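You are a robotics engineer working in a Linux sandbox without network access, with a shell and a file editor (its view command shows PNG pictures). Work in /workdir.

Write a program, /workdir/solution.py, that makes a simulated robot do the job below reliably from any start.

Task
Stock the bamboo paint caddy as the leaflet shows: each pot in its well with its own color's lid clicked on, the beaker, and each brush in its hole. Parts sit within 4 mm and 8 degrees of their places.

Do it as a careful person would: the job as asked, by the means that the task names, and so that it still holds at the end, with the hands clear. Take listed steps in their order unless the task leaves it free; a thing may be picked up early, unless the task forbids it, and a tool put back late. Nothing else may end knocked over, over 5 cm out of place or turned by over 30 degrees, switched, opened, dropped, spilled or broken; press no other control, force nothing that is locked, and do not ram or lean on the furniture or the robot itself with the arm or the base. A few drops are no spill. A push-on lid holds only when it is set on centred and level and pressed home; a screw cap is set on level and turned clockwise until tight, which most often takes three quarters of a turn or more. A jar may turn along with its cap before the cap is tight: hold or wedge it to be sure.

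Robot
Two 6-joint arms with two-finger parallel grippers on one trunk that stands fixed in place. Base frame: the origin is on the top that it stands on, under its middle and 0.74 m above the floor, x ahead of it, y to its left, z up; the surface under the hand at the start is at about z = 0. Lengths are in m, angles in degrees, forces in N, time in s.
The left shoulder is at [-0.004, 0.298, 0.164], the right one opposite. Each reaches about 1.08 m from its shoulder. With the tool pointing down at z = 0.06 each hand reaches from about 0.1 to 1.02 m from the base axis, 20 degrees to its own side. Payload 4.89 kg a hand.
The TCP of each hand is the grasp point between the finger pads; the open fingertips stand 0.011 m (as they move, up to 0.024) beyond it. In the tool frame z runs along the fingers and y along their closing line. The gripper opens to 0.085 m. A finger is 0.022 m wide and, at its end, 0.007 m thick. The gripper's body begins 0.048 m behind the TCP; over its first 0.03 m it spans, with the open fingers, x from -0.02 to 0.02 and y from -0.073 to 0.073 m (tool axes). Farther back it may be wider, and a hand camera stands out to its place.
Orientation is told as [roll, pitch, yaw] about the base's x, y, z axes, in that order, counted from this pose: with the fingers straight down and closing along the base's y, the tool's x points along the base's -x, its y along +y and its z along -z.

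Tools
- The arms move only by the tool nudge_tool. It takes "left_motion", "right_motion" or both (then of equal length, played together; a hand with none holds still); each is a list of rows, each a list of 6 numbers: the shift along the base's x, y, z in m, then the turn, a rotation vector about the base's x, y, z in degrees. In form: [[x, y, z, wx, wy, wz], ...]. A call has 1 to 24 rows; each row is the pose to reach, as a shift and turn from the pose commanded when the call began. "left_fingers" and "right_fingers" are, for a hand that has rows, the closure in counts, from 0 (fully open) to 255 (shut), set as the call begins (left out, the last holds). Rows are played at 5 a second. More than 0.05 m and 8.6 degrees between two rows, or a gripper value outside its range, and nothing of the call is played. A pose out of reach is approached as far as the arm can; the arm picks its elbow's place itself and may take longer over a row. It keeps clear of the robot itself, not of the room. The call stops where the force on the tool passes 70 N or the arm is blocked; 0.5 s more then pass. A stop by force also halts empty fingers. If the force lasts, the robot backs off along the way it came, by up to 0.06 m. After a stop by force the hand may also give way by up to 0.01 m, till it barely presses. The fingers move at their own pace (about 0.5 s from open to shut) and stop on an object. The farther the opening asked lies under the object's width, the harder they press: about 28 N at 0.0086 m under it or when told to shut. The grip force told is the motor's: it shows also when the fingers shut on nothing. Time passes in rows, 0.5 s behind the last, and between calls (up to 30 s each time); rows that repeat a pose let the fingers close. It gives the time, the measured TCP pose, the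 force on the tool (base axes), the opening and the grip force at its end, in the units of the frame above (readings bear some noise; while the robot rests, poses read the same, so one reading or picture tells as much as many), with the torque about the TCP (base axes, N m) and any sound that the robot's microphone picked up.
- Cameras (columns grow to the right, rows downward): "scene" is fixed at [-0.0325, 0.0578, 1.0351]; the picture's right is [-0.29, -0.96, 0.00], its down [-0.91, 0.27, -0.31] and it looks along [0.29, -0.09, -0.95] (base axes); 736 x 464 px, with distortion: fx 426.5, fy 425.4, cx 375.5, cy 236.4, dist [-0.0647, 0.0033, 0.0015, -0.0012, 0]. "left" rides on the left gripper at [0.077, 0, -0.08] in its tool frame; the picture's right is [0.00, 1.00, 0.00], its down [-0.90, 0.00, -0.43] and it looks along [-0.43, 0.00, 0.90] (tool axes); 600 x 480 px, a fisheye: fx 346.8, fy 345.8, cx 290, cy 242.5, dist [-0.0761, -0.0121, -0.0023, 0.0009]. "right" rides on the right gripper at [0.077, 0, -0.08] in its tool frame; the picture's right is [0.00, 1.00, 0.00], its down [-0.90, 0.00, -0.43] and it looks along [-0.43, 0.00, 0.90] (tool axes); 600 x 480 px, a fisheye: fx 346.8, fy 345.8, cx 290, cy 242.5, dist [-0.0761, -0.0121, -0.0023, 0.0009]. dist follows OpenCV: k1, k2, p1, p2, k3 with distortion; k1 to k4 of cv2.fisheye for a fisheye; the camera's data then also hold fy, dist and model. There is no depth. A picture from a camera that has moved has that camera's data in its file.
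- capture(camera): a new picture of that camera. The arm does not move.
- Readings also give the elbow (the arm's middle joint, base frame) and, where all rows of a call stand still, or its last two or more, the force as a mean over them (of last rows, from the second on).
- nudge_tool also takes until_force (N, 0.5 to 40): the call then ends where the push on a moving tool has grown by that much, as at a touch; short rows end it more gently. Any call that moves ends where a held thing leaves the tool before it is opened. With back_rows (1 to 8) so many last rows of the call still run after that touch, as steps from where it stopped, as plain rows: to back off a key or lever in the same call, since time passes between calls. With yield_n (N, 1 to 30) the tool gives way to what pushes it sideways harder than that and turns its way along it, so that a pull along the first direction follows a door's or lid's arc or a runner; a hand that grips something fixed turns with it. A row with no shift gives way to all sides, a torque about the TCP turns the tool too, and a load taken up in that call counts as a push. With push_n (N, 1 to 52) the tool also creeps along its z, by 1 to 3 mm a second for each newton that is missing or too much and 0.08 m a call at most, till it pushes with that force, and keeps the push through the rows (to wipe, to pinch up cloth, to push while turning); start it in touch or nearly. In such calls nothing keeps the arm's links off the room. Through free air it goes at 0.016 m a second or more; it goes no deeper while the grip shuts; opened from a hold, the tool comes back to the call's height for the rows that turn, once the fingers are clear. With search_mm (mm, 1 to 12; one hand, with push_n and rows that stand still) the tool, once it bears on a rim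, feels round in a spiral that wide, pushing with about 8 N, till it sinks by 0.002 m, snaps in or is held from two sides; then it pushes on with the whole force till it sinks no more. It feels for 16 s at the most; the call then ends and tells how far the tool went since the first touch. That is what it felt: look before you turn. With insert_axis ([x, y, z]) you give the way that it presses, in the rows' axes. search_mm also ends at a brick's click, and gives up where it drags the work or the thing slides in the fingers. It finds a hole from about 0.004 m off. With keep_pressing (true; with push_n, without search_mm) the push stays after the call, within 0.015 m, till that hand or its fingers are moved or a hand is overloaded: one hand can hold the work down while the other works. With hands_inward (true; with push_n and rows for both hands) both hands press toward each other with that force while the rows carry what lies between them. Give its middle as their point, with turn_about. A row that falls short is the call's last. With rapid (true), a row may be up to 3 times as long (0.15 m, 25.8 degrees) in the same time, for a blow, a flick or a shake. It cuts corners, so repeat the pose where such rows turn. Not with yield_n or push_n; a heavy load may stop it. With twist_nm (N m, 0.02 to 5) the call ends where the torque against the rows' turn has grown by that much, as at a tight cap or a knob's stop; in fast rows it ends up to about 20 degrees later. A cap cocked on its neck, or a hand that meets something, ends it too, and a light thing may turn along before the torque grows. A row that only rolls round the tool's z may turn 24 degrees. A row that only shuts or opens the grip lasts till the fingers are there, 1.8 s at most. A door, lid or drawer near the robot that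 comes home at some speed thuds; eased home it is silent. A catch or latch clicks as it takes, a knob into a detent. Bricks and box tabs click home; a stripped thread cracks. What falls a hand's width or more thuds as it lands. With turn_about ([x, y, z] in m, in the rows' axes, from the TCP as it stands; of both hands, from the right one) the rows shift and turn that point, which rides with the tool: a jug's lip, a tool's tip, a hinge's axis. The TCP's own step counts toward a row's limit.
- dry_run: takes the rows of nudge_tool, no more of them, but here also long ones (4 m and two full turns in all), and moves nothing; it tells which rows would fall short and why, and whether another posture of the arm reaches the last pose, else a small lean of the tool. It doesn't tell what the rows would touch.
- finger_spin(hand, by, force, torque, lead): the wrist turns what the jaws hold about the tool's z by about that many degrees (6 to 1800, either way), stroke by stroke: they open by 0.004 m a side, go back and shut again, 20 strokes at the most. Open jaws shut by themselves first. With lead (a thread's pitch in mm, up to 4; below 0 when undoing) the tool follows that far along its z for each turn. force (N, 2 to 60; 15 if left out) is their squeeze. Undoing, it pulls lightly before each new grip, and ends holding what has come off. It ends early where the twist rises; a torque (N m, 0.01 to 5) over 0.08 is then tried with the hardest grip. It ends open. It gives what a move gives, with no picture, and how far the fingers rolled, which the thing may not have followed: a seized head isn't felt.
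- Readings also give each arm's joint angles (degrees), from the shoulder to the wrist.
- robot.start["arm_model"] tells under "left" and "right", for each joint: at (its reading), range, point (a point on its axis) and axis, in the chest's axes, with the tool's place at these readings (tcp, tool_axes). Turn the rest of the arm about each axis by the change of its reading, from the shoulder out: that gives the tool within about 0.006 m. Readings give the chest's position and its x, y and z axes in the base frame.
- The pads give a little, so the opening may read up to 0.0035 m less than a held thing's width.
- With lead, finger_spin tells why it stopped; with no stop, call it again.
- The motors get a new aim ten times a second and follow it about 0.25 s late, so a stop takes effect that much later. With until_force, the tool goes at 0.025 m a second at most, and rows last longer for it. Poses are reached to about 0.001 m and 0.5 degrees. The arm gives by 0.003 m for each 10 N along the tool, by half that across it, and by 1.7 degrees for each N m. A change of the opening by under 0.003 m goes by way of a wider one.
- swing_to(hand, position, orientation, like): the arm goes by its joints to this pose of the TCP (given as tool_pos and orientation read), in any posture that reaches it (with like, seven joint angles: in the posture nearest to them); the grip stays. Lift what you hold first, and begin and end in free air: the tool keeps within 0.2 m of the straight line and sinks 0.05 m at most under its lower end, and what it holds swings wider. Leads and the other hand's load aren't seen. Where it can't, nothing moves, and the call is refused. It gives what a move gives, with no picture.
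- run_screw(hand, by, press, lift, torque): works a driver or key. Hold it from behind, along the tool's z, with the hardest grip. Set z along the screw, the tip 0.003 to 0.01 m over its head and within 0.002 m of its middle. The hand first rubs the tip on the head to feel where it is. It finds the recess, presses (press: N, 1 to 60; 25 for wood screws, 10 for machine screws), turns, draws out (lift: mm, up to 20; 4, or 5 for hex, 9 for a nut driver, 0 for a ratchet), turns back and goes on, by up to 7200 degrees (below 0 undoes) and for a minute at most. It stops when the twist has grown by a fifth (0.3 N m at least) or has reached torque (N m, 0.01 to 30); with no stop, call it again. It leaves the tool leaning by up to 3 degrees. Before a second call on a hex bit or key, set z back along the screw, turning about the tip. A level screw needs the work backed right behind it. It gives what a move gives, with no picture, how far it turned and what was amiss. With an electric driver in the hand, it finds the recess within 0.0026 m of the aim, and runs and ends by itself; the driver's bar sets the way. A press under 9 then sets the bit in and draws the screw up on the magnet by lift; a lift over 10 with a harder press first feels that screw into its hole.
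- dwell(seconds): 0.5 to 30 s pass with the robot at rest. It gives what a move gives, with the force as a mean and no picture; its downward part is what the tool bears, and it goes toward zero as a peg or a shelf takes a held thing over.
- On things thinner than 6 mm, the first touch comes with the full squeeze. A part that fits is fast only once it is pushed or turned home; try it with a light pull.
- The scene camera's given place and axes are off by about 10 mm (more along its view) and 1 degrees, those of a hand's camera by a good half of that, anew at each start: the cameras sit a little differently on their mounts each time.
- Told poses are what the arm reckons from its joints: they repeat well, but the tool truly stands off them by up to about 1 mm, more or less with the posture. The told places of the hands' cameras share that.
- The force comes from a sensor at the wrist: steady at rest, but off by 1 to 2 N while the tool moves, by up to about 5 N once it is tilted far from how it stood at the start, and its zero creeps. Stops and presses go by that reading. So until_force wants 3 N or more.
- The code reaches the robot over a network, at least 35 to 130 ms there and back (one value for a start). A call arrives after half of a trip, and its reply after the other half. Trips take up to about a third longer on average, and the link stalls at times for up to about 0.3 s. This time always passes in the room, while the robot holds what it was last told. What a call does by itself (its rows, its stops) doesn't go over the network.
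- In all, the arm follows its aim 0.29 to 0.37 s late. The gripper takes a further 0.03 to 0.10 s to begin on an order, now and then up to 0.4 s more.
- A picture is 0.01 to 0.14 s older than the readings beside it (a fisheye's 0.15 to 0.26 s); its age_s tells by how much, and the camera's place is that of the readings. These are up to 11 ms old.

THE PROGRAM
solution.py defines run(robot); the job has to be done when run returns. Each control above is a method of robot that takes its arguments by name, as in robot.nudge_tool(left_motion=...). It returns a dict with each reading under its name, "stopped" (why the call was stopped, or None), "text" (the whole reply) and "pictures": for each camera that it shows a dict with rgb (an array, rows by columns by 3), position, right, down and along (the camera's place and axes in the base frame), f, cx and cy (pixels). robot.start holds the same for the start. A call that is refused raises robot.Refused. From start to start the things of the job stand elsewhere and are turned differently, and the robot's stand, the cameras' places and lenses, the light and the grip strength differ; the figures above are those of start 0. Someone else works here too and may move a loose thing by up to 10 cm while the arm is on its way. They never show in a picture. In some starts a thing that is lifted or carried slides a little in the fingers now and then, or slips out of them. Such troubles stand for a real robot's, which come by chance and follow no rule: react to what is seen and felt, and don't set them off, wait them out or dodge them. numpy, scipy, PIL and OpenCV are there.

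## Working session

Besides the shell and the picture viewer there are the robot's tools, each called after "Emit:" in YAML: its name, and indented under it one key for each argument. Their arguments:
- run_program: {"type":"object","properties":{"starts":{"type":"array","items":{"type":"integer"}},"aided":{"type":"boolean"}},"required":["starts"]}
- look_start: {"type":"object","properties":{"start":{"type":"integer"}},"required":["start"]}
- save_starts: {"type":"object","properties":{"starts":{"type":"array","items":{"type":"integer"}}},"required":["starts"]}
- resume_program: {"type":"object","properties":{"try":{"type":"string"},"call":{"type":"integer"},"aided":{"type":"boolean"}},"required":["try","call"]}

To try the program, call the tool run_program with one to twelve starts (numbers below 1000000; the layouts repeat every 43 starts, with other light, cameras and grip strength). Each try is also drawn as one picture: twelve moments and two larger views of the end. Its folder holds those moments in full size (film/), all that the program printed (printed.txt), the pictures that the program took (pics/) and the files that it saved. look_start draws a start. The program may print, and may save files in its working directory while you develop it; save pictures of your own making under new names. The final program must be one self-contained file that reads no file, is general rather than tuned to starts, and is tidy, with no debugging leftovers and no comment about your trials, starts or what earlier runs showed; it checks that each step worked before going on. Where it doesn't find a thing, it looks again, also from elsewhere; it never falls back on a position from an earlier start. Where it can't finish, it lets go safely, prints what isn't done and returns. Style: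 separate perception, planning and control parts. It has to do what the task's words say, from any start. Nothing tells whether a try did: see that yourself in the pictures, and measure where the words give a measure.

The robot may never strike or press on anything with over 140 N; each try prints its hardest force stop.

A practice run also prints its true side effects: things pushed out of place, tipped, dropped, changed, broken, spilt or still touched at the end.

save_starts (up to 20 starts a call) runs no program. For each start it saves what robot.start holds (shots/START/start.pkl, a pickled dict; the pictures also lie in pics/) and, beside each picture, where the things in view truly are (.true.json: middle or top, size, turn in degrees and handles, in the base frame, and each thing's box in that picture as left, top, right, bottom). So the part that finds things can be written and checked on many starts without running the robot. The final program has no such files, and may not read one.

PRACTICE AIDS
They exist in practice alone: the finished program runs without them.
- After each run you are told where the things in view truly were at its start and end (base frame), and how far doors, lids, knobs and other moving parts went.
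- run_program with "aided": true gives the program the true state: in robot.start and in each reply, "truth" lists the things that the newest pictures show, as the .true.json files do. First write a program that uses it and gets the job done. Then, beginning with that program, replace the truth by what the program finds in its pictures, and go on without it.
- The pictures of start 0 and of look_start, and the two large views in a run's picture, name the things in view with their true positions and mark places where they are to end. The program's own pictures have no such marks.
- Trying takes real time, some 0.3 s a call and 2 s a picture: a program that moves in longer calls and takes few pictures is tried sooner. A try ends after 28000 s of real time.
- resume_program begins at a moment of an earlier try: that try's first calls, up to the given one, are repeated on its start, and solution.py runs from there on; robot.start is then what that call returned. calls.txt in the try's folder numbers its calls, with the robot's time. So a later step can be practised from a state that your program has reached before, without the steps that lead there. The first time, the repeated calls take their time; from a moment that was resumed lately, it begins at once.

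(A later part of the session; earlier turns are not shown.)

```bash
cd /workdir; ls; wc -l src/*.py; ls runs | tail -30
```

```text
dev
pics
runs
shots
solution.py
src
start0
  207 src/a_head.py
   90 src/b1_view.py
  218 src/b2_fit.py
  217 src/b3_find.py
   94 src/c_kin.py
  290 src/d_plan.py
  127 src/e_ctrl.py
  329 src/f_job.py
 1572 total
002_start1
005_start0
006_start0
007_start0
009_start20
009_start5
010_start11
010_start24
010_start3
010_start33
010_start36
010_start5
011_start0
012_start1
012_start10
012_start12
012_start2
012_start20
012_start24
012_start4
012_start5
012_start6
012_start7
012_start8
012_start9
```

```bash
cd /workdir; cat src/a_head.py src/f_job.py
```

```text
"""Stock the bamboo paint caddy as its leaflet shows.

Parts of this file:
  the kit and the robot   what the leaflet asks for, and the sizes of things
  perception              finds and measures things in the hand cameras' pictures
  planning                arm kinematics, clearances, choice of grasps and paths
  control                 motions, grips and guarded presses
  the job                 the leaflet's steps, each one checked
Lengths are in metres and angles in degrees, in the base frame unless told otherwise.
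"""
import contextlib
import copy
import functools
import itertools
from dataclasses import dataclass, field, replace

import cv2
import numpy as np
from scipy.ndimage import gaussian_filter, gaussian_filter1d, maximum_filter
from scipy.optimize import least_squares
from scipy.sparse.csgraph import dijkstra
from scipy.spatial.transform import Rotation

# ======================================================================================
# The kit and the robot
# ======================================================================================

UP = np.array([0.0, 0.0, 1.0])
HANDS = ("left", "right")

# The caddy's own frame has x toward the brush holes and y toward the beaker's row.
CADDY_HALF = np.array([0.155, 0.073])
CADDY_TOP = 0.024
SEAT_Z = 0.008
SEATS = {
    ("pot", "blue"): (-0.124, 0.034, 0.0196),
    ("pot", "teal"): (-0.059, 0.034, 0.0196),
    ("pot", "black"): (0.006, 0.034, 0.0196),
    ("beaker", "white"): (0.074, 0.034, 0.0230),
    ("pot", "yellow"): (-0.124, -0.038, 0.0196),
    ("pot", "orange"): (-0.059, -0.038, 0.0196),
    ("pot", "pink"): (0.006, -0.038, 0.0196),
    ("pot", "purple"): (0.071, -0.038, 0.0196),
    ("brush", "red"): (0.134, 0.046, 0.00565),
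    ("brush", "green"): (0.134, 0.0, 0.00565),
    ("brush", "blue"): (0.134, -0.046, 0.00565),
}
BACK_ROW = ("black", "teal", "blue")
FRONT_ROW = ("purple", "pink", "orange", "yellow")
PAINTS = BACK_ROW + FRONT_ROW
LEAFLET_STEPS = (
    [("pot", colour) for colour in BACK_ROW],
    [("pot", colour) for colour in FRONT_ROW],
    [("lid", colour) for colour in BACK_ROW],
    [("lid", colour) for colour in FRONT_ROW],
    [("beaker", "white")],
    [("brush", colour) for colour in ("blue", "green", "red")],
)

WOOD_HUE = 33
PAINT_HUES = {"orange": 20, "yellow": 52, "teal": 186, "blue": 220, "purple": 258, "pink": 337}
BRUSH_HUES = {"red": 2, "green": 123, "blue": 229}

# Lines that show on the parts, as (height above the foot, radius).
POT_PAINT, POT_RIM, POT_FOOT = [(0.0360, 0.0200), (0.0285, 0.0191)], (0.0355, 0.0209), (0.001, 0.0170)
LID_SIDE, LID_GROOVE = [(0.0, 0.0248), (0.0072, 0.0248)], (0.0078, 0.0184)
BEAKER_RIM, BEAKER_WALL = (0.0625, 0.0260), [(0.0, 0.0208), (0.060, 0.0267)]
BRUSH_HANDLE, BRUSH_HEAD = [(0.0, 0.0032), (0.012, 0.0043), (0.050, 0.0057), (0.068, 0.0061)], 0.050

LEAFLET_WIDTH, LEAFLET_LENGTH, LEAFLET_LEAN = 0.42, 0.312, 28.3
LEAFLET_PICTURE = (-0.101, 0.052)


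@dataclass(frozen=True)
class Shape:
    """A round part: its size, where the fingers take it, and the heights of its foot."""
    height: float
    radius: float
    grip_height: float
    grip_depth: float
    grip_width: float
    stock_z: float
    seated_z: float


POT = Shape(0.036, 0.0220, 0.034, 0.009, 0.0424, 0.0, SEAT_Z)
LID = Shape(0.0083, 0.0255, 0.004, 0.011, 0.0512, 0.0197, 0.0387)
BEAKER = Shape(0.062, 0.0270, 0.056, 0.004, 0.0536, 0.0, SEAT_Z)
BRUSHES = {
    "red": Shape(0.150, 0.0090, 0.103, 0.009, 0.0144, 0.006, SEAT_Z),
    "green": Shape(0.140, 0.0065, 0.093, 0.009, 0.0125, 0.006, SEAT_Z),
    "blue": Shape(0.130, 0.0065, 0.083, 0.009, 0.0120, 0.006, SEAT_Z),
}


@dataclass(frozen=True)
class Thing:
    """A part of the kit where it was last seen: the middle of its foot, and its axis."""
    kind: str
    colour: str
    foot: np.ndarray
    axis: np.ndarray = field(default_factory=UP.copy)

    @property
    def name(self):
        return self.kind, self.colour

    @property
    def shape(self):
        return {"pot": POT, "lid": LID, "beaker": BEAKER}.get(self.kind) or BRUSHES[self.colour]

    def at(self, height):
        return self.foot + np.multiply.outer(height, self.axis)


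@dataclass
class World:
    """What has been found so far; the caddy and the leaflet are frames [x, y, yaw]."""
    things: dict = field(default_factory=dict)
    caddy: np.ndarray = None
    leaflet: np.ndarray = None
    seated: set = field(default_factory=set)

    def seat(self, name):
        """The part as it is to sit in the caddy."""
        kind, colour = name
        x, y, _ = SEATS["pot" if kind == "lid" else kind, colour]
        part = Thing(kind, colour, np.zeros(3))
        return replace(part, foot=from_frame(self.caddy, [x, y, part.shape.seated_z]))

    def move_caddy(self, caddy):
        self.caddy = caddy
        self.things.update({name: self.seat(name) for name in self.seated})


MAX_OPENING = 0.085
TOOL_DOWN = np.diag([-1.0, 1.0, -1.0])
CAMERA_PLACE = np.array([0.077, 0.0, -0.08])
CAMERA_AXES = Rotation.from_euler("y", -25.5, degrees=True).as_matrix() @ np.array(
    [[0.0, -1.0, 0.0], [1.0, 0.0, 0.0], [0.0, 0.0, 1.0]])


def unit(vector):
    vector = np.asarray(vector, float)
    return vector / np.maximum(np.linalg.norm(vector, axis=-1, keepdims=True), 1e-12)


def apart(first, second):
    """The level distance between two places."""
    return np.linalg.norm(np.subtract(first[..., :2], second[..., :2]), axis=-1)


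def wrap(angle):
    return (angle + 180.0) % 360.0 - 180.0


def level(angle):
    """Horizontal unit vectors at these angles from the base's x."""
    angle = np.radians(angle)
    return np.stack([np.cos(angle), np.sin(angle), np.zeros_like(angle)], axis=-1)


def bearing(vector):
    return np.degrees(np.arctan2(vector[..., 1], vector[..., 0]))


def turn(rotation_vector):
    return Rotation.from_rotvec(rotation_vector, degrees=True).as_matrix()


def tool_axes(poses):
    """Tool axes of poses [x, y, z, yaw, tilt]; the tilt is about the fingers' closing line."""
    poses = np.asarray(poses, float)
    angles = poses[..., [4, 3]].reshape(-1, 2)
    axes = Rotation.from_euler("yz", angles, degrees=True).as_matrix() @ TOOL_DOWN
    return axes.reshape(poses.shape[:-1] + (3, 3))


def read_tool(reading, hand):
    """Position and axes of a tool as a reading tells them."""
    angles = reading[hand + "_orientation"]
    axes = Rotation.from_euler("xyz", angles, degrees=True).as_matrix() @ TOOL_DOWN
    return np.array(reading[hand + "_tool_pos"], float), axes


def from_frame(frame, points):
    """Base coordinates of points given in a frame [x, y, yaw] on the table."""
    return np.asarray(points, float) @ turn(frame[2] * UP).T + [frame[0], frame[1], 0.0]


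def into_frame(frame, points):
    return (np.asarray(points, float) - [frame[0], frame[1], 0.0]) @ turn(frame[2] * UP)


def fingertip_reach(opening):
    """How far the fingertips stand beyond the TCP."""
    return 0.024 - 0.013 * (opening / MAX_OPENING) ** 3


def circle(centre, axis, radius, count):
    """Points round a circle, and the outward direction at each."""
    first = unit(np.cross(axis, [0.0, 1.0, 0.0] if abs(axis[1]) < 0.9 else UP))
    angles = np.linspace(0, 2 * np.pi, count, endpoint=False)[:, None]
    outward = np.cos(angles) * first + np.sin(angles) * np.cross(axis, first)
    return centre + radius * outward, outward


# ======================================================================================
# The job
# ======================================================================================

FIRST_LOOKS = [
    ("right", (0.45, -0.40, 0.33, 0, 10)), ("left", (0.50, -0.08, 0.33, 0, 0)), ("left", (0.33, -0.10, 0.33, 0, 20)),
    ("left", (0.50, 0.20, 0.33, 0, 0)), ("left", (0.33, 0.18, 0.33, 0, 20)), ("right", (0.55, -0.25, 0.42, 0, 10)),
    ("right", (0.50, -0.55, 0.42, 0, 10)), ("left", (0.50, 0.00, 0.48, 0, 15)),
]
CALIBRATION_LOOKS = [(0.0, 0.30, 0), (-0.04, 0.22, -100), (0.0, 0.18, 0), (0.04, 0.22, 100), (0.0, 0.28, 50), (0.0, 0.28, -50)]
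ATTEMPTS = 6
SQUEEZE = 0.008
TOUCH, LID_PRESS = 4.0, 9.0


class Workplace:
    """Moves the hands about and keeps what is known of the things up to date."""

    def __init__(self, robot):
        self.world = World()
        self.control = Control(robot)
        self.planner = Planner(robot.start, self.world)
        self.hand = HANDS[0]
        self.load = None

    def travel(self, hand, goal, opening=None, onward=None):
        """Brings a hand to a pose by a clear path; a further pose is checked for reach as well."""
        load = self.load if hand == self.hand else None
        setting = Setting(hand, self.control.pose(other(hand)), max(opening or 0, self.control.opening(hand)),
                          load, (load.name,) if load else ())
        for detour in (0, 2, 4):
            legs = self.planner.route(self.control.pose(hand), np.array(goal, float), setting, detour)
            if legs and self.control.in_reach(hand, legs + ([] if onward is None else [onward])):
                self.control.follow(hand, legs, opening)
                return
        raise Trouble(f"the {hand} hand has no clear path")

    def work_with(self, hand, other_pose):
        """Makes this the working hand, with the other one waiting in that pose."""
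        if np.linalg.norm((self.control.pose(other(hand)) - other_pose)[:3]) > 0.02:
            try:
                self.travel(other(hand), other_pose)
            except Trouble:
                self.travel(hand, self.planner.rest_poses(hand)[0])
                self.travel(other(hand), other_pose)
        self.hand = hand

    def look_at(self, target, distance, yaw=0, hands=HANDS):
        reach = self.planner.viewpoint([self.hand] if self.load else hands, self.control.poses(), target, distance, yaw)
        if reach is None:
            raise Trouble("there is no place to look from")
        self.work_with(reach.hand, reach.other_pose)
        self.travel(self.hand, reach.pose, None if self.load else MAX_OPENING)
        return self.control.look(self.hand)

    def survey(self):
        """Finds the leaflet and the caddy from high up, calibrates both cameras on the caddy, and finds the parts."""
        for hand in HANDS:
            self.control.rise(hand, max(0.0, 0.34 - self.control.pose(hand)[2]))
        looks, uncalibrated = [], list(HANDS)
        for hand, pose in FIRST_LOOKS:
            with contextlib.suppress(Trouble):
                self.work_with(hand, self.planner.rest_poses(other(hand))[0])
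                self.travel(hand, pose)
                looks.append((hand, self.control.look(hand)))
                views = [view for _, view in looks]
                self.world.leaflet = find_leaflet(views) if len(views) >= 3 else None
                while self.world.leaflet is not None and uncalibrated:
                    self.world.caddy = spot_caddy(views)
                    looks += [(uncalibrated[0], view) for view in self.calibrate(uncalibrated[0])]
                    del uncalibrated[0]
            if not uncalibrated:
                break
        else:
            raise Trouble("the leaflet or the caddy was not found")
        views = [view.mounted(self.control.mounts[hand]) for hand, view in looks]
        leaflet = find_leaflet(views)
        self.world.leaflet = self.world.leaflet if leaflet is None else leaflet
        self.search(sum(LEAFLET_STEPS, []), self.world.caddy, views)

    def calibrate(self, hand):
        views = []
        for along, distance, yaw in CALIBRATION_LOOKS:
            with contextlib.suppress(Trouble):
                views.append(self.look_at(from_frame(self.world.caddy, [along, 0, CADDY_TOP]), distance, yaw, [hand]))
            fit = calibrate(views, self.world.caddy) if len(views) >= 4 else None
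            if fit is not None and fit.support > 0.85:
                self.world.caddy, self.control.mounts[hand] = fit.value
                return views
        raise Trouble(f"the {hand} camera's views of the caddy do not agree")

    def sight(self, view, names):
        """Sightings of these parts, other than in the leaflet's pictures."""
        models = {(kind, colour if kind == "brush" else None) for kind, colour in names}
        models = [Thing(*name, Thing(*name, UP).shape.stock_z * UP) for name in models]
        return [fit for model in models for fit in sightings(view, model) if leaflet_gap(fit.value.foot, self.world.leaflet) > 0]

    def search(self, names, around, views=()):
        """Looks over the table, outward from a place, till these parts are found."""
        views = list(views)
        fits = [fit for view in views for fit in self.sight(view, names)]
        targets = from_frame(self.world.leaflet, [(x, y, 0) for x in (-0.40, -0.20, 0.0) for y in (-0.4, -0.2, 0.0, 0.2, 0.4)])
        targets = sorted(targets, key=lambda target: apart(target, around))
        for yaw, target in itertools.product((0, 70), [around * [1, 1, 0]] + targets):
            if agreed(fits).keys() >= set(names):
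                break
            if yaw or sum(view.sees(target) and unit(view.eye - target)[2] > 0.85 for view in views) < 2:
                with contextlib.suppress(Trouble):
                    views.append(self.look_at(target, 0.36, yaw))
                    fits += self.sight(views[-1], names)
        self.world.things.update({name: thing for name, thing in agreed(fits).items() if name in names})

    def notice(self, view, around):
        """Takes note of loose parts near a place that are no longer where they were."""
        for name, thing in self.world.things.items():
            if name not in self.world.seated and apart(thing.foot, around) < 0.2 and thing.kind in ("pot", "beaker"):
                self.world.things[name] = follow_up(view, thing) or thing

    def check_caddy(self, view):
        """Measures the caddy anew; trouble if it is not where the move was planned for."""
        hiding = [self.world.things[name] for name in self.world.seated] + ([self.held()] if self.load else [])
        before = self.world.caddy
        caddy = follow_up_caddy(view, before, hiding)
        if caddy is None:
            self.find_caddy()
            raise Trouble("the caddy was not where it had been")
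        self.world.move_caddy(caddy)
        if apart(caddy, before) > 0.006 or abs(caddy[2] - before[2]) > 3:
            raise Trouble("the caddy has moved")

    def find_caddy(self):
        hiding = [self.world.things[name] for name in self.world.seated]
        for distance, yaw in ((0.38, 0), (0.42, 70), (0.42, -70)):
            view = self.look_at(from_frame(self.world.caddy, CADDY_TOP * UP), distance, yaw)
            caddy = follow_up_caddy(view, self.world.caddy, hiding)
            if caddy is not None:
                self.world.move_caddy(caddy)
                return view
        raise Trouble("the caddy was not found")

    def held(self):
        return in_base(self.load, *self.control.tool(self.hand))


class Job(Workplace):
    """The leaflet's steps: each part is fetched, seated and checked, and tried anew after trouble."""

    def fetch(self, name, foot):
        """Grasps a part in a way that lets it be set down at a place, and lifts it."""
        thing = self.world.things[name]
        reach = self.planner.pick(self.control.poses(), thing, foot)
        if reach is None:
            raise Trouble("there is no room to grasp it")
        hand, yaw, tilt = reach.hand, *reach.pose[3:]
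        self.work_with(hand, reach.other_pose)
        self.travel(hand, shifted(reach.pose, HOVER * UP), approach_opening(thing), reach.pose)

        view = self.control.look(hand)
        self.notice(view, thing.foot)
        found = follow_up(view, thing)
        if found is None:
            self.search([name], thing.foot)
            raise Trouble("it was not where it had been")
        self.world.things[name] = found
        setting = Setting(hand, reach.other_pose, approach_opening(thing), ignore=(name,), close_up=True)
        if apart(found.foot, thing.foot) > 0.012 or self.planner.slack(grasp_poses(found, yaw, tilt), setting)[0] < -0.001:
            raise Trouble("it needs another approach")

        self.control.glide(hand, shifted(grasp_poses(found, yaw, tilt), 0.028 * UP))
        fit = fit_thing([self.control.look(hand)], found, 0.003)
        if fit.support < 0.5 or apart(fit.value.foot, found.foot) > 0.004:
            raise Trouble("it moved while the hand came down")
        pick = grasp_poses(fit.value, yaw, tilt)
        self.control.trim(hand, shifted(pick, 0.028 * UP))
        if self.control.lower(hand, self.control.pose(hand)[2] - pick[2], 6.0, 0.005):
            raise Trouble("the fingers met something on their way down")

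        self.control.set_opening(hand, thing.shape.grip_width - SQUEEZE)
        self.load = in_tool(fit.value, *self.control.tool(hand))
        self.check_grip()
        self.control.rise(hand, HOVER)

    def check_grip(self):
        if abs(self.control.opening(self.hand) - self.load.shape.grip_width) > 0.0055:
            self.load = None
            raise Trouble("the fingers do not hold it")

    def measure_load(self, view, reach, rise):
        """Measures how the held part sits in the fingers."""
        self.check_grip()
        fit = fit_thing([view], self.held(), reach, rise, 5.0, sunk=False)
        if fit.support < 0.6:
            fit = max(fit, fit_thing([view], self.held(), 0.010, 0.008, 12.0, sunk=False), key=lambda fit: fit.support)
        if fit.support < 0.45:
            raise Trouble("it cannot be made out in the fingers")
        self.load = in_tool(fit.value, view.position, view.axes)

    def carry(self, foot):
        """Brings the held part over a place and looks at both; returns the view and the yaw to set it down with."""
        reach = self.planner.place(self.hand, self.control.poses(), self.load, foot)
        if reach is None:
            raise Trouble("there is no room to set it down")
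        self.work_with(self.hand, reach.other_pose)
        self.travel(self.hand, sighting_poses(reach.pose), onward=reach.pose)
        view = self.control.look(self.hand)
        self.measure_load(view, 0.005, 0.001 if self.load.kind == "brush" else 0.004)
        if abs(reach.pose[4]) > 5:
            self.control.glide(self.hand, place_poses(self.load, foot + HOVER * UP, reach.pose[3]))
        return view, reach.pose[3]

    def seat(self):
        """Sets the held part into its well or hole, or clicks the held lid onto its pot."""
        hand, name = self.hand, self.load.name
        view, yaw = self.carry(self.world.seat(name).foot)
        self.check_caddy(view)
        foot = self.world.seat(name).foot
        is_lid = self.load.kind == "lid"
        if is_lid:
            pot = confirm(view, self.world.seat(("pot", self.load.colour)), 0.003)
            if pot is None:
                raise Trouble("its pot does not show in its well")
            foot = np.r_[pot.at(POT.height)[:2], foot[2]]
        lead = 0.012 if is_lid else CADDY_TOP - SEAT_Z + 0.006
        rise = 0.001 if self.load.kind == "brush" else 0.003

        for dither in (0.0, 0.0, 0.0015, -0.0015):
            above = foot + lead * UP + dither * level(yaw)
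            self.control.trim(hand, place_poses(self.load, above, yaw))
            self.measure_load(self.control.look(hand), 0.003, rise)
            self.control.trim(hand, place_poses(self.load, above, yaw))
            touched = self.control.lower(hand, lead + 0.006, LID_PRESS if is_lid else TOUCH, 0.002)
            clicked = self.control.heard_click()
            self.check_grip()
            short = self.held().foot[2] - foot[2]
            if clicked if is_lid else touched and short < 0.006:
                self.release(foot)
                return
            if self.load.kind == "brush" and touched:
                resting = replace(self.held(), foot=np.r_[self.held().foot[:2], CADDY_TOP])
                self.load, rise = in_tool(resting, *self.control.tool(hand)), 0.0003
            self.control.rise(hand, max(lead - short, 0.004))
        raise Trouble("it does not go home")

    def set_aside(self, foot):
        """Stands the held part on the table."""
        _, yaw = self.carry(foot)
        self.control.glide(self.hand, place_poses(self.load, foot + 0.03 * UP, yaw))
        self.control.lower(self.hand, 0.036, TOUCH, 0.003)
        self.release(self.held().foot)

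    def release(self, foot):
        load, self.load = self.load, None
        self.world.things[load.name] = Thing(*load.name, foot)
        self.control.set_opening(self.hand, release_opening(load))
        self.control.rise(self.hand, HOVER)

    def shows_seated(self, view, name):
        seat = self.world.seat(name)
        found = confirm(view, seat, 0.003)
        return found is not None and apart(found.at(seat.shape.height / 2), seat.foot) < 0.003

    def relay_spot(self, name):
        """A free place to which a part can be brought, and from which it can be brought to its seat."""
        thing, present = self.world.things[name], self.control.poses()
        for spot in self.planner.free_spots(thing.foot)[:40:2]:
            if self.planner.pick(present, thing, spot) and self.planner.pick(present, Thing(*name, spot), self.world.seat(name).foot):
                return spot
        raise Trouble("neither hand can bring it to its place")

    def attempt(self, name):
        if self.load is None:
            if name not in self.world.things:
                raise Trouble("it was not found")
            seat = self.world.seat(name).foot
            if self.planner.pick(self.control.poses(), self.world.things[name], seat) is None:
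                spot = self.relay_spot(name)
                self.fetch(name, spot)
                self.set_aside(spot)
            self.fetch(name, seat)
        self.seat()
        if not self.shows_seated(self.control.look(self.hand), name):
            raise Trouble("it does not show in its place")
        self.world.seated.add(name)

    def back_off(self):
        """Lifts the working hand clear after trouble, and finds out whether it still holds its part."""
        with contextlib.suppress(Trouble):
            if self.load:
                self.check_grip()
        setting = Setting(self.hand, self.control.pose(other(self.hand)), self.control.opening(self.hand), self.load,
                          (self.load.name,) if self.load else ())
        lifts = np.arange(0.0, 0.12, 0.02)
        clear = self.planner.slack(shifted(np.tile(self.control.pose(self.hand), (len(lifts), 1)), np.outer(lifts, UP)), setting)
        with contextlib.suppress(Trouble):
            self.control.rise(self.hand, lifts[np.minimum(clear, 0).argmax()])

    def stock(self, name):
        for attempt in range(ATTEMPTS):
            self.planner.variety = 1.5 * max(0, attempt - 1)
            try:
                self.attempt(name)
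                return
            except Trouble as trouble:
                print(f"{name[1]} {name[0]}: {trouble}")
                self.back_off()
        if self.load:
            self.set_aside(self.planner.free_spots(self.held().foot)[0])

    def work(self):
        self.survey()
        for kind, colour in sum(LEAFLET_STEPS, []):
            if kind != "lid" or ("pot", colour) in self.world.seated:
                self.stock((kind, colour))

    def clear_hands(self):
        for hand in (self.hand, other(self.hand)):
            with contextlib.suppress(Trouble):
                self.travel(hand, self.planner.rest_poses(hand)[0])


def run(robot):
    job = Job(robot)
    try:
        job.work()
    except Trouble as trouble:
        print(f"Stopped: {trouble}")
    job.clear_hands()
    missing = [f"{colour} {kind}" for kind, colour in sum(LEAFLET_STEPS, []) if (kind, colour) not in job.world.seated]
    print("Not done: " + ", ".join(missing) if missing else "The caddy is stocked.")
```

```bash
cd /workdir; cat src/c_kin.py src/d_plan.py
```

```text
# ======================================================================================
# Planning
# ======================================================================================

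UPPER_ARM, FOREARM, WRIST_LINK, TOOL_LENGTH = 0.425, 0.392, 0.100, 0.242
SHOULDER_OFFSET, FOREARM_OFFSET, WRIST_OFFSET = 0.138, 0.007, 0.134


class Arm:
    """Closed-form kinematics of one arm, elbow up, in the posture that it starts in."""

    def __init__(self, start, hand):
        model = start["arm_model"][hand]
        points = np.array(model["point"]) + start["chest position"]
        self.shoulder = points[0]
        self.side = np.sign((points[5] - points[0]) @ model["axis"][1])

    def to_polar(self, poses):
        """Poses as [heading, wrist reach, TCP height, yaw from the heading, tilt]."""
        poses = np.asarray(poses, float)
        wrist = poses[..., :3] - TOOL_LENGTH * tool_axes(poses)[..., 2] - self.shoulder
        reach = np.sqrt(np.maximum(wrist[..., 0] ** 2 + wrist[..., 1] ** 2 - WRIST_OFFSET ** 2, 0))
        heading = wrap(bearing(wrist) - self.side * np.degrees(np.arctan2(WRIST_OFFSET, reach)))
        return np.stack([heading, reach, poses[..., 2], wrap(poses[..., 3] - heading), poses[..., 4]], -1)

    def from_polar(self, polar):
        heading, reach, height, yaw, tilt = np.moveaxis(np.asarray(polar, float), -1, 0)
        poses = np.stack([0 * height, 0 * height, height, yaw + heading, tilt], -1)
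        wrist = reach[..., None] * level(heading) + self.side * WRIST_OFFSET * level(heading + 90)
        poses[..., :2] = (self.shoulder + wrist + TOOL_LENGTH * tool_axes(poses)[..., 2])[..., :2]
        return poses

    def posture(self, poses):
        """For each pose: whether the arm takes it with ease, and its links as capsules."""
        heading, reach, _, yaw, _ = self.to_polar(poses).T
        along = tool_axes(poses)[..., 2]
        ahead, aside = level(heading), self.side * level(heading + 90)
        wrist = poses[:, :3] - TOOL_LENGTH * along
        link = unit(np.cross(along, level(heading + 90)))
        knuckle = wrist - WRIST_LINK * link
        forearm_end = knuckle - (WRIST_OFFSET - FOREARM_OFFSET) * aside
        out = ((knuckle - self.shoulder) * ahead).sum(1)
        rise = knuckle[:, 2] - self.shoulder[2]
        span = np.hypot(out, rise)
        cosine = (UPPER_ARM ** 2 + span ** 2 - FOREARM ** 2) / (2 * UPPER_ARM * np.maximum(span, 1e-6))
        pitch = (np.arctan2(rise, out) + np.arccos(np.clip(cosine, -1, 1)))[:, None]
        shoulder = np.broadcast_to(self.shoulder, wrist.shape)
        elbow = shoulder + UPPER_ARM * (np.cos(pitch) * ahead + np.sin(pitch) * UP)
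        easy = (reach > 0.09) & (span > 0.16) & (span < 0.805) & (abs(yaw) < 160) & (abs(heading) < 165)
        links = {
            "base": (shoulder * [1, 1, 0], shoulder + 0.02 * UP, 0.072),
            "shoulder": (shoulder, shoulder + (SHOULDER_OFFSET + 0.01) * aside, 0.070),
            "upper arm": (shoulder + SHOULDER_OFFSET * aside, elbow + SHOULDER_OFFSET * aside, 0.055),
            "elbow": (elbow + FOREARM_OFFSET * aside, elbow + (SHOULDER_OFFSET + 0.01) * aside, 0.068),
            "forearm": (elbow + FOREARM_OFFSET * aside, forearm_end, 0.045),
            "wrist 1": (forearm_end - 0.025 * aside, knuckle, 0.045),
            "wrist 2": (knuckle - 0.025 * link, wrist, 0.045),
            "wrist 3": (wrist - 0.025 * along, wrist + 0.07 * along, 0.045),
        }
        return easy, links


def hand_balls(opening):
    """The gripper with its camera as balls [x, y, z, radius] in the tool frame."""
    half = opening / 2
    tip = fingertip_reach(opening)
    balls = [(0, 0, z, 0.040) for z in (-0.09, -0.12, -0.15)]
    balls += [(0.080, 0, -0.101, 0.028), (0.05, 0, -0.12, 0.02), (-0.045, 0, -0.094, 0.026), (-0.045, 0, -0.116, 0.026)]
    for side in (-1, 1):
        balls += [(x, side * (half + 0.004), tip - 0.004, 0.005) for x in (-0.007, 0.0, 0.007)]
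        balls += [(x, side * (half + 0.006), tip - back, 0.007) for x in (-0.006, 0.006) for back in (0.016, 0.028)]
        balls += [(x, side * (half + 0.019), tip - 0.048, 0.015) for x in (-0.006, 0.006)]
        balls += [(0, side * (0.6 * half + 0.028), -0.052, 0.022), (0, side * (0.3 * half + 0.040), -0.076, 0.024)]
    return np.array(balls)


def capsule_gap(points, start, end, radius):
    """Distance from points to the surface of a capsule."""
    axis = end - start
    share = ((points - start) * axis).sum(-1) / np.maximum((axis * axis).sum(-1), 1e-12)
    return np.linalg.norm(points - start - np.clip(share, 0, 1)[..., None] * axis, axis=-1) - radius


def link_balls(links, names):
    """Balls strung along these links: centres (pose, ball, 3) and radii."""
    centres, radii = [], []
    for name in names:
        start, end, radius = links[name]
        count = 9 if name in ("upper arm", "forearm") else 4
        centres += [start + share * (end - start) for share in np.linspace(0, 1, count)]
        radii += [radius] * count
    return np.stack(centres, 1), np.array(radii)


def corner_gap(*beyond):
    """Distance to a solid, from the distances beyond its faces."""
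    beyond = np.stack(beyond)
    return np.linalg.norm(np.maximum(beyond, 0), axis=0) + np.minimum(beyond.max(0), 0)


def thing_gap(points, thing):
    offset = points - thing.at(thing.shape.height / 2)
    along = offset @ thing.axis
    across = np.linalg.norm(offset - along[..., None] * thing.axis, axis=-1)
    return corner_gap(across - thing.shape.radius, abs(along) - thing.shape.height / 2)


def caddy_gap(points, caddy):
    x, y, z = np.moveaxis(into_frame(caddy, points), -1, 0)
    return corner_gap(abs(x) - CADDY_HALF[0], abs(y) - CADDY_HALF[1], z - CADDY_TOP)


def leaflet_gap(points, leaflet):
    """Distance to the leaflet, to the wall behind it, and to what may stand in line with it at other workplaces."""
    x, y, z = np.moveaxis(into_frame(leaflet, points), -1, 0)
    lean = np.radians(LEAFLET_LEAN)
    front = np.maximum(z * np.sin(lean) - x * np.cos(lean), z - LEAFLET_LENGTH * np.cos(lean))
    return np.minimum(corner_gap(front, np.minimum(abs(y) - LEAFLET_WIDTH / 2, WORKPLACE_HALF - abs(y))), WALL_BEHIND - x)


MAST = [
    (np.array([0.0, 0.0, 0.0]), np.array([0.0, 0.0, 0.03]), 0.051),
    (np.array([0.0, 0.0, 0.0]), np.array([0.0, 0.0, 0.09]), 0.030),
    (np.array([0.062, -0.014, 0.097]), np.array([-0.08, -0.014, 0.097]), 0.014),
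    (np.array([0.062, 0.014, 0.097]), np.array([-0.08, 0.014, 0.097]), 0.014),
    (np.array([0.007, 0.0, 0.10]), np.array([-0.176, 0.0, 0.80]), 0.020),
]
BODY_MARGIN, FURNITURE_MARGIN = 0.022, 0.012
WORKPLACE_HALF, WALL_BEHIND = 0.58, 0.26
TILTS, BRUSH_TILTS = (0, 10, -10, 20, -20, 30, -30, 40), (0, -10, 10, -20, -30)
YAWS = np.arange(-180.0, 180.0, 10.0)
HOVER = 0.075
POLAR_SCALE = np.array([0.008, 1.0, 1.0, 0.002, 0.004])


@dataclass(frozen=True)
class Setting:
    """What counts for one hand's clearances, besides its pose."""
    hand: str
    other_pose: np.ndarray
    opening: float
    load: Thing = None
    ignore: tuple = ()
    close_up: bool = False


@dataclass(frozen=True)
class Reach:
    """A pose for a hand, with the pose in which the other one waits meanwhile."""
    hand: str
    other_pose: np.ndarray
    pose: np.ndarray
    cost: float


def other(hand):
    return HANDS[hand == HANDS[0]]


def shifted(poses, shift):
    moved = np.array(poses, float)
    moved[..., :3] += shift
    return moved


def grasp_poses(thing, yaw, tilt):
    yaw, tilt = np.broadcast_arrays(yaw, tilt)
    poses = np.stack([0 * yaw, 0 * yaw, 0 * yaw, yaw, tilt], -1).astype(float)
    return shifted(poses, thing.at(thing.shape.grip_height) - thing.shape.grip_depth * tool_axes(poses)[..., 2])


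def place_poses(load, foot, yaw):
    """Poses in which a held part stands upright with its foot at this place."""
    yaw, tilt = np.broadcast_arrays(yaw, np.degrees(np.arctan2(load.axis[0], -load.axis[2])))
    poses = np.stack([0 * yaw, 0 * yaw, 0 * yaw, yaw, tilt], -1).astype(float)
    return shifted(poses, foot - tool_axes(poses) @ load.foot)


def sighting_poses(place):
    """Poses drawn back from a place so far that the held part no longer hides it."""
    return shifted(place, -0.095 * tool_axes(place)[..., 2])


def view_poses(target, distance, yaw, tilt):
    """Poses whose camera has the target in the part of the picture that the fingers leave free."""
    yaw, tilt = np.broadcast_arrays(yaw, tilt)
    poses = np.stack([0 * yaw, 0 * yaw, 0 * yaw, yaw, tilt], -1).astype(float)
    sight = CAMERA_AXES @ unit([0.0, -0.15, 1.0])
    return shifted(poses, target - np.einsum("pij,pj->pi", tool_axes(poses), CAMERA_PLACE + distance * sight))


def in_tool(thing, position, axes):
    return replace(thing, foot=(thing.foot - position) @ axes, axis=thing.axis @ axes)


def in_base(load, position, axes):
    return replace(load, foot=position + axes @ load.foot, axis=axes @ load.axis)


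def approach_opening(thing):
    return thing.shape.grip_width + (0.018 if thing.kind == "brush" else 0.013)


def release_opening(thing):
    return thing.shape.grip_width + (0.014 if thing.kind == "brush" else 0.008)


class Planner:
    """Chooses poses and paths that keep the arms clear of the robot and of the room."""

    def __init__(self, start, world):
        self.arms = {hand: Arm(start, hand) for hand in HANDS}
        self.world = world
        self.random = np.random.default_rng(0)
        self.variety = 0.0

    def floor(self, points):
        """The height up to which there may be things that are not known as yet, or not one by one."""
        if self.world.leaflet is None or self.world.caddy is None:
            return 0.28
        if all(("brush", colour) in self.world.things for colour in BRUSHES):
            return 0.03
        return np.where(caddy_gap(points * [1, 1, 0], self.world.caddy) < 0.06, 0.07, 0.16)

    def slack(self, poses, setting):
        """For each pose, the least clearance beyond the margin; below zero it is not to be taken."""
        poses = np.atleast_2d(poses)
        easy, links = self.arms[setting.hand].posture(poses)
        balls = hand_balls(setting.opening)
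        if setting.load is not None:
            shape = setting.load.shape
            heights = np.linspace(0, shape.height, 2 + int(shape.height / 0.05))
            skin = np.vstack([circle(setting.load.at(h), setting.load.axis, shape.radius, 6)[0] for h in heights])
            balls = np.vstack([balls, np.c_[skin, np.full(len(skin), 0.002)]])
        centres = poses[:, None, :3] + np.einsum("pij,bj->pbi", tool_axes(poses), balls[:, :3])
        wrist, wrist_radii = link_balls(links, ("wrist 1", "wrist 2", "wrist 3"))
        centres, radii = np.hstack([centres, wrist]), np.r_[balls[:, 3], wrist_radii]

        margin = 0.001 if setting.close_up else 0.015
        gaps = [centres[..., 2] - (0.0 if setting.close_up else self.floor(centres)) - margin]
        for start, end, radius in (links[name] for name in ("base", "shoulder", "upper arm")):
            gaps.append(capsule_gap(centres, start[:, None], end[:, None], radius) - BODY_MARGIN)
        slack = (np.min(gaps, 0) - radii).min(1)

        arm, arm_radii = link_balls(links, ("shoulder", "upper arm", "elbow", "forearm"))
        centres, radii = np.hstack([centres, arm]), np.r_[radii, arm_radii]
        gaps = [capsule_gap(centres, *capsule) - FURNITURE_MARGIN for capsule in MAST]
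        gaps += [capsule_gap(centres, *capsule) - BODY_MARGIN
                 for capsule in self.arm_capsules(other(setting.hand), setting.other_pose)]
        gaps += [thing_gap(centres, thing) - margin
                 for name, thing in self.world.things.items() if name not in setting.ignore]
        if self.world.caddy is not None:
            gaps.append(caddy_gap(centres, self.world.caddy) - margin)
        if self.world.leaflet is not None:
            gaps.append(leaflet_gap(centres, self.world.leaflet) - FURNITURE_MARGIN - margin)
        return np.where(easy, np.minimum(slack, (np.min(gaps, 0) - radii).min(1)), -1.0)

    def arm_capsules(self, hand, pose):
        _, links = self.arms[hand].posture(pose[None])
        along = tool_axes(pose)[:, 2]
        capsules = [(start[0], end[0], radius) for start, end, radius in links.values()]
        return capsules + [(pose[:3] - 0.06 * along, pose[:3] - 0.11 * along, 0.105)]

    def rest_poses(self, hand):
        """Poses in which an arm waits out of the other one's way."""
        arm = self.arms[hand]
        return arm.from_polar([(-arm.side * outward, reach, height, 0, 0) for outward, reach, height in (
            (25, 0.40, 0.38), (0, 0.30, 0.55), (-25, 0.28, 0.62), (70, 0.40, 0.38))])

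    def awkwardness(self, hand, poses):
        """A cost for strained postures; after a failure it holds some chance, so that other poses get their turn."""
        _, reach, _, yaw, _ = self.arms[hand].to_polar(poses).T
        chance = self.variety * self.random.uniform(size=len(poses))
        return (yaw / 120) ** 2 + 10 * np.maximum(0.22 - reach, 0) + 10 * np.maximum(reach - 0.8, 0) + chance

    def stroke_cost(self, poses, setting):
        """Cost of coming straight down to each pose and leaving it again; infinite where there is no room."""
        close_up = replace(setting, close_up=True, load=None)
        stages = [(shifted(poses, lift * UP), close_up) for lift in (0.0, 0.015, 0.035, 0.055)]
        stages.append((shifted(poses, HOVER * UP), replace(setting, load=None)))
        if setting.load is not None:
            stages.append((sighting_poses(poses), setting))
        slack = np.full(len(poses), np.inf)
        for stage, stage_setting in stages:
            alive = slack > 0
            if alive.any():
                slack[alive] = np.minimum(slack[alive], self.slack(stage[alive], stage_setting))
        return np.where(slack > 0, self.awkwardness(setting.hand, poses) + 0.01 / (abs(slack) + 0.001), np.inf)

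    def best_reach(self, hands, present, options):
        """The cheapest of the (cost, pose) that options(hand, other pose) yields; None if none has room."""
        best = Reach(None, None, None, np.inf)
        pairs = [(0.3 * rank + 1.5 * (np.linalg.norm((rest - present[other(hand)])[:3]) > 0.02), hand, rest)
                 for hand in hands for rank, rest in enumerate(self.rest_poses(other(hand)))]
        for bother, hand, rest in sorted(pairs, key=lambda pair: pair[0]):
            bother += self.variety * self.random.uniform()
            waiting = Setting(other(hand), self.rest_poses(hand)[0], MAX_OPENING)
            if bother < best.cost and self.slack(rest, waiting)[0] > 0:
                for cost, pose in options(hand, rest):
                    if bother + cost < best.cost:
                        best = Reach(hand, rest, pose, bother + cost)
        return best if best.hand else None

    def viewpoint(self, hands, present, target, distance, yaw):
        """Where to look at a target from, if possible at this distance and this yaw from the arm's heading."""
        turned, farther, tilts = (grid.ravel() for grid in np.meshgrid(np.arange(-60.0, 61.0, 15.0), (0, 0.04, 0.09, 0.15), TILTS))

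        def options(hand, rest):
            heading = bearing(target - self.arms[hand].shoulder)
            poses = view_poses(target, distance + farther[:, None], heading + yaw + turned, tilts)
            cost = abs(turned) / 25 + 20 * farther + abs(tilts) / 10 + 0.3 * self.awkwardness(hand, poses)
            cost[self.slack(poses, Setting(hand, rest, MAX_OPENING)) < 0.003] = np.inf
            yield cost.min(), poses[cost.argmin()]

        return self.best_reach(hands, present, options)

    def place_options(self, load, foot, hand, rest):
        poses = place_poses(load, foot, YAWS)
        ignore = (load.name, ("pot", load.colour)) if load.kind == "lid" else (load.name,)
        cost = self.stroke_cost(poses, Setting(hand, rest, release_opening(load), load, ignore))
        yield cost.min(), poses[cost.argmin()]

    def place(self, hand, present, load, foot):
        """How to set a held part down at a place."""
        return self.best_reach([hand], present, functools.partial(self.place_options, load, foot))

    def pick(self, present, thing, foot):
        """How to grasp a part so that the same hand can set it down at a place."""
        def options(hand, rest):
            least = np.inf
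            for tilt in BRUSH_TILTS if thing.kind == "brush" else TILTS:
                if abs(tilt) / 4 > least:
                    return
                poses = grasp_poses(thing, YAWS, tilt)
                cost = abs(tilt) / 4 + self.stroke_cost(poses, Setting(hand, rest, approach_opening(thing), ignore=(thing.name,)))
                if cost.min() < least:
                    pose = poses[cost.argmin()]
                    place_cost, _ = next(self.place_options(in_tool(thing, pose[:3], tool_axes(pose)), foot, hand, rest))
                    least = min(least, cost.min() + place_cost)
                    yield cost.min() + place_cost, pose

        return self.best_reach(HANDS, present, options)

    def free_spots(self, near):
        """Places on the table with no known thing close by, the nearest first."""
        spots = table_grid(0.04, self.world.caddy, 0.36).reshape(-1, 3)
        gaps = [thing_gap(spots, thing) for thing in self.world.things.values()]
        gaps += [caddy_gap(spots, self.world.caddy), -into_frame(self.world.leaflet, spots)[:, 0], spots[:, 0] - 0.12]
        spots = spots[np.min(gaps, 0) > 0.06]
        return spots[np.argsort(apart(spots, near) + apart(spots, self.world.caddy))]

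    def route(self, start, goal, setting, detour):
        """A clear path as a list of legs, each an array of poses; None if none is found.
        With a detour above zero it is not the shortest one, but one by chance."""
        arm = self.arms[setting.hand]
        ends = arm.to_polar([start, goal])
        least = min(0.0, self.slack(np.array([start, goal]), setting).min() - 0.001)
        nodes = [ends] + [ends + [0, 0, lift, 0, 0] for lift in (0.03, 0.07, 0.12, 0.2)]
        spread = self.random.uniform(-1, 1, (160, 5)) * [25, 0.15, 0.12, 40, 15 * (setting.load is None)]
        spread[:, 2] += 0.1
        nodes.append(ends[0] + self.random.uniform(0, 1, (160, 5)) * (ends[1] - ends[0]) + spread)
        nodes = np.vstack(nodes)
        nodes = np.vstack([ends, nodes[2:][self.slack(arm.from_polar(nodes[2:]), setting) > 0]])
        lengths = np.linalg.norm((nodes[:, None] - nodes) * POLAR_SCALE, axis=-1) + 0.03
        tolls = np.exp(detour * self.random.uniform(size=lengths.shape))
        legs = {}
        for _ in range(400):
            distance, before = dijkstra(lengths * tolls, indices=0, return_predecessors=True)
            if not np.isfinite(distance[1]):
                break
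            chain = [1]
            while chain[0]:
                chain.insert(0, before[chain[0]])
            for a, b in itertools.pairwise(chain):
                if (a, b) not in legs:
                    legs[a, b] = arm.from_polar(np.linspace(nodes[a], nodes[b], int(lengths[a, b] / 0.012)))
                    if self.slack(legs[a, b], setting).min() < least:
                        lengths[a, b] = lengths[b, a] = np.inf
                        break
            else:
                return [legs[pair] for pair in itertools.pairwise(chain)]
        return None
```

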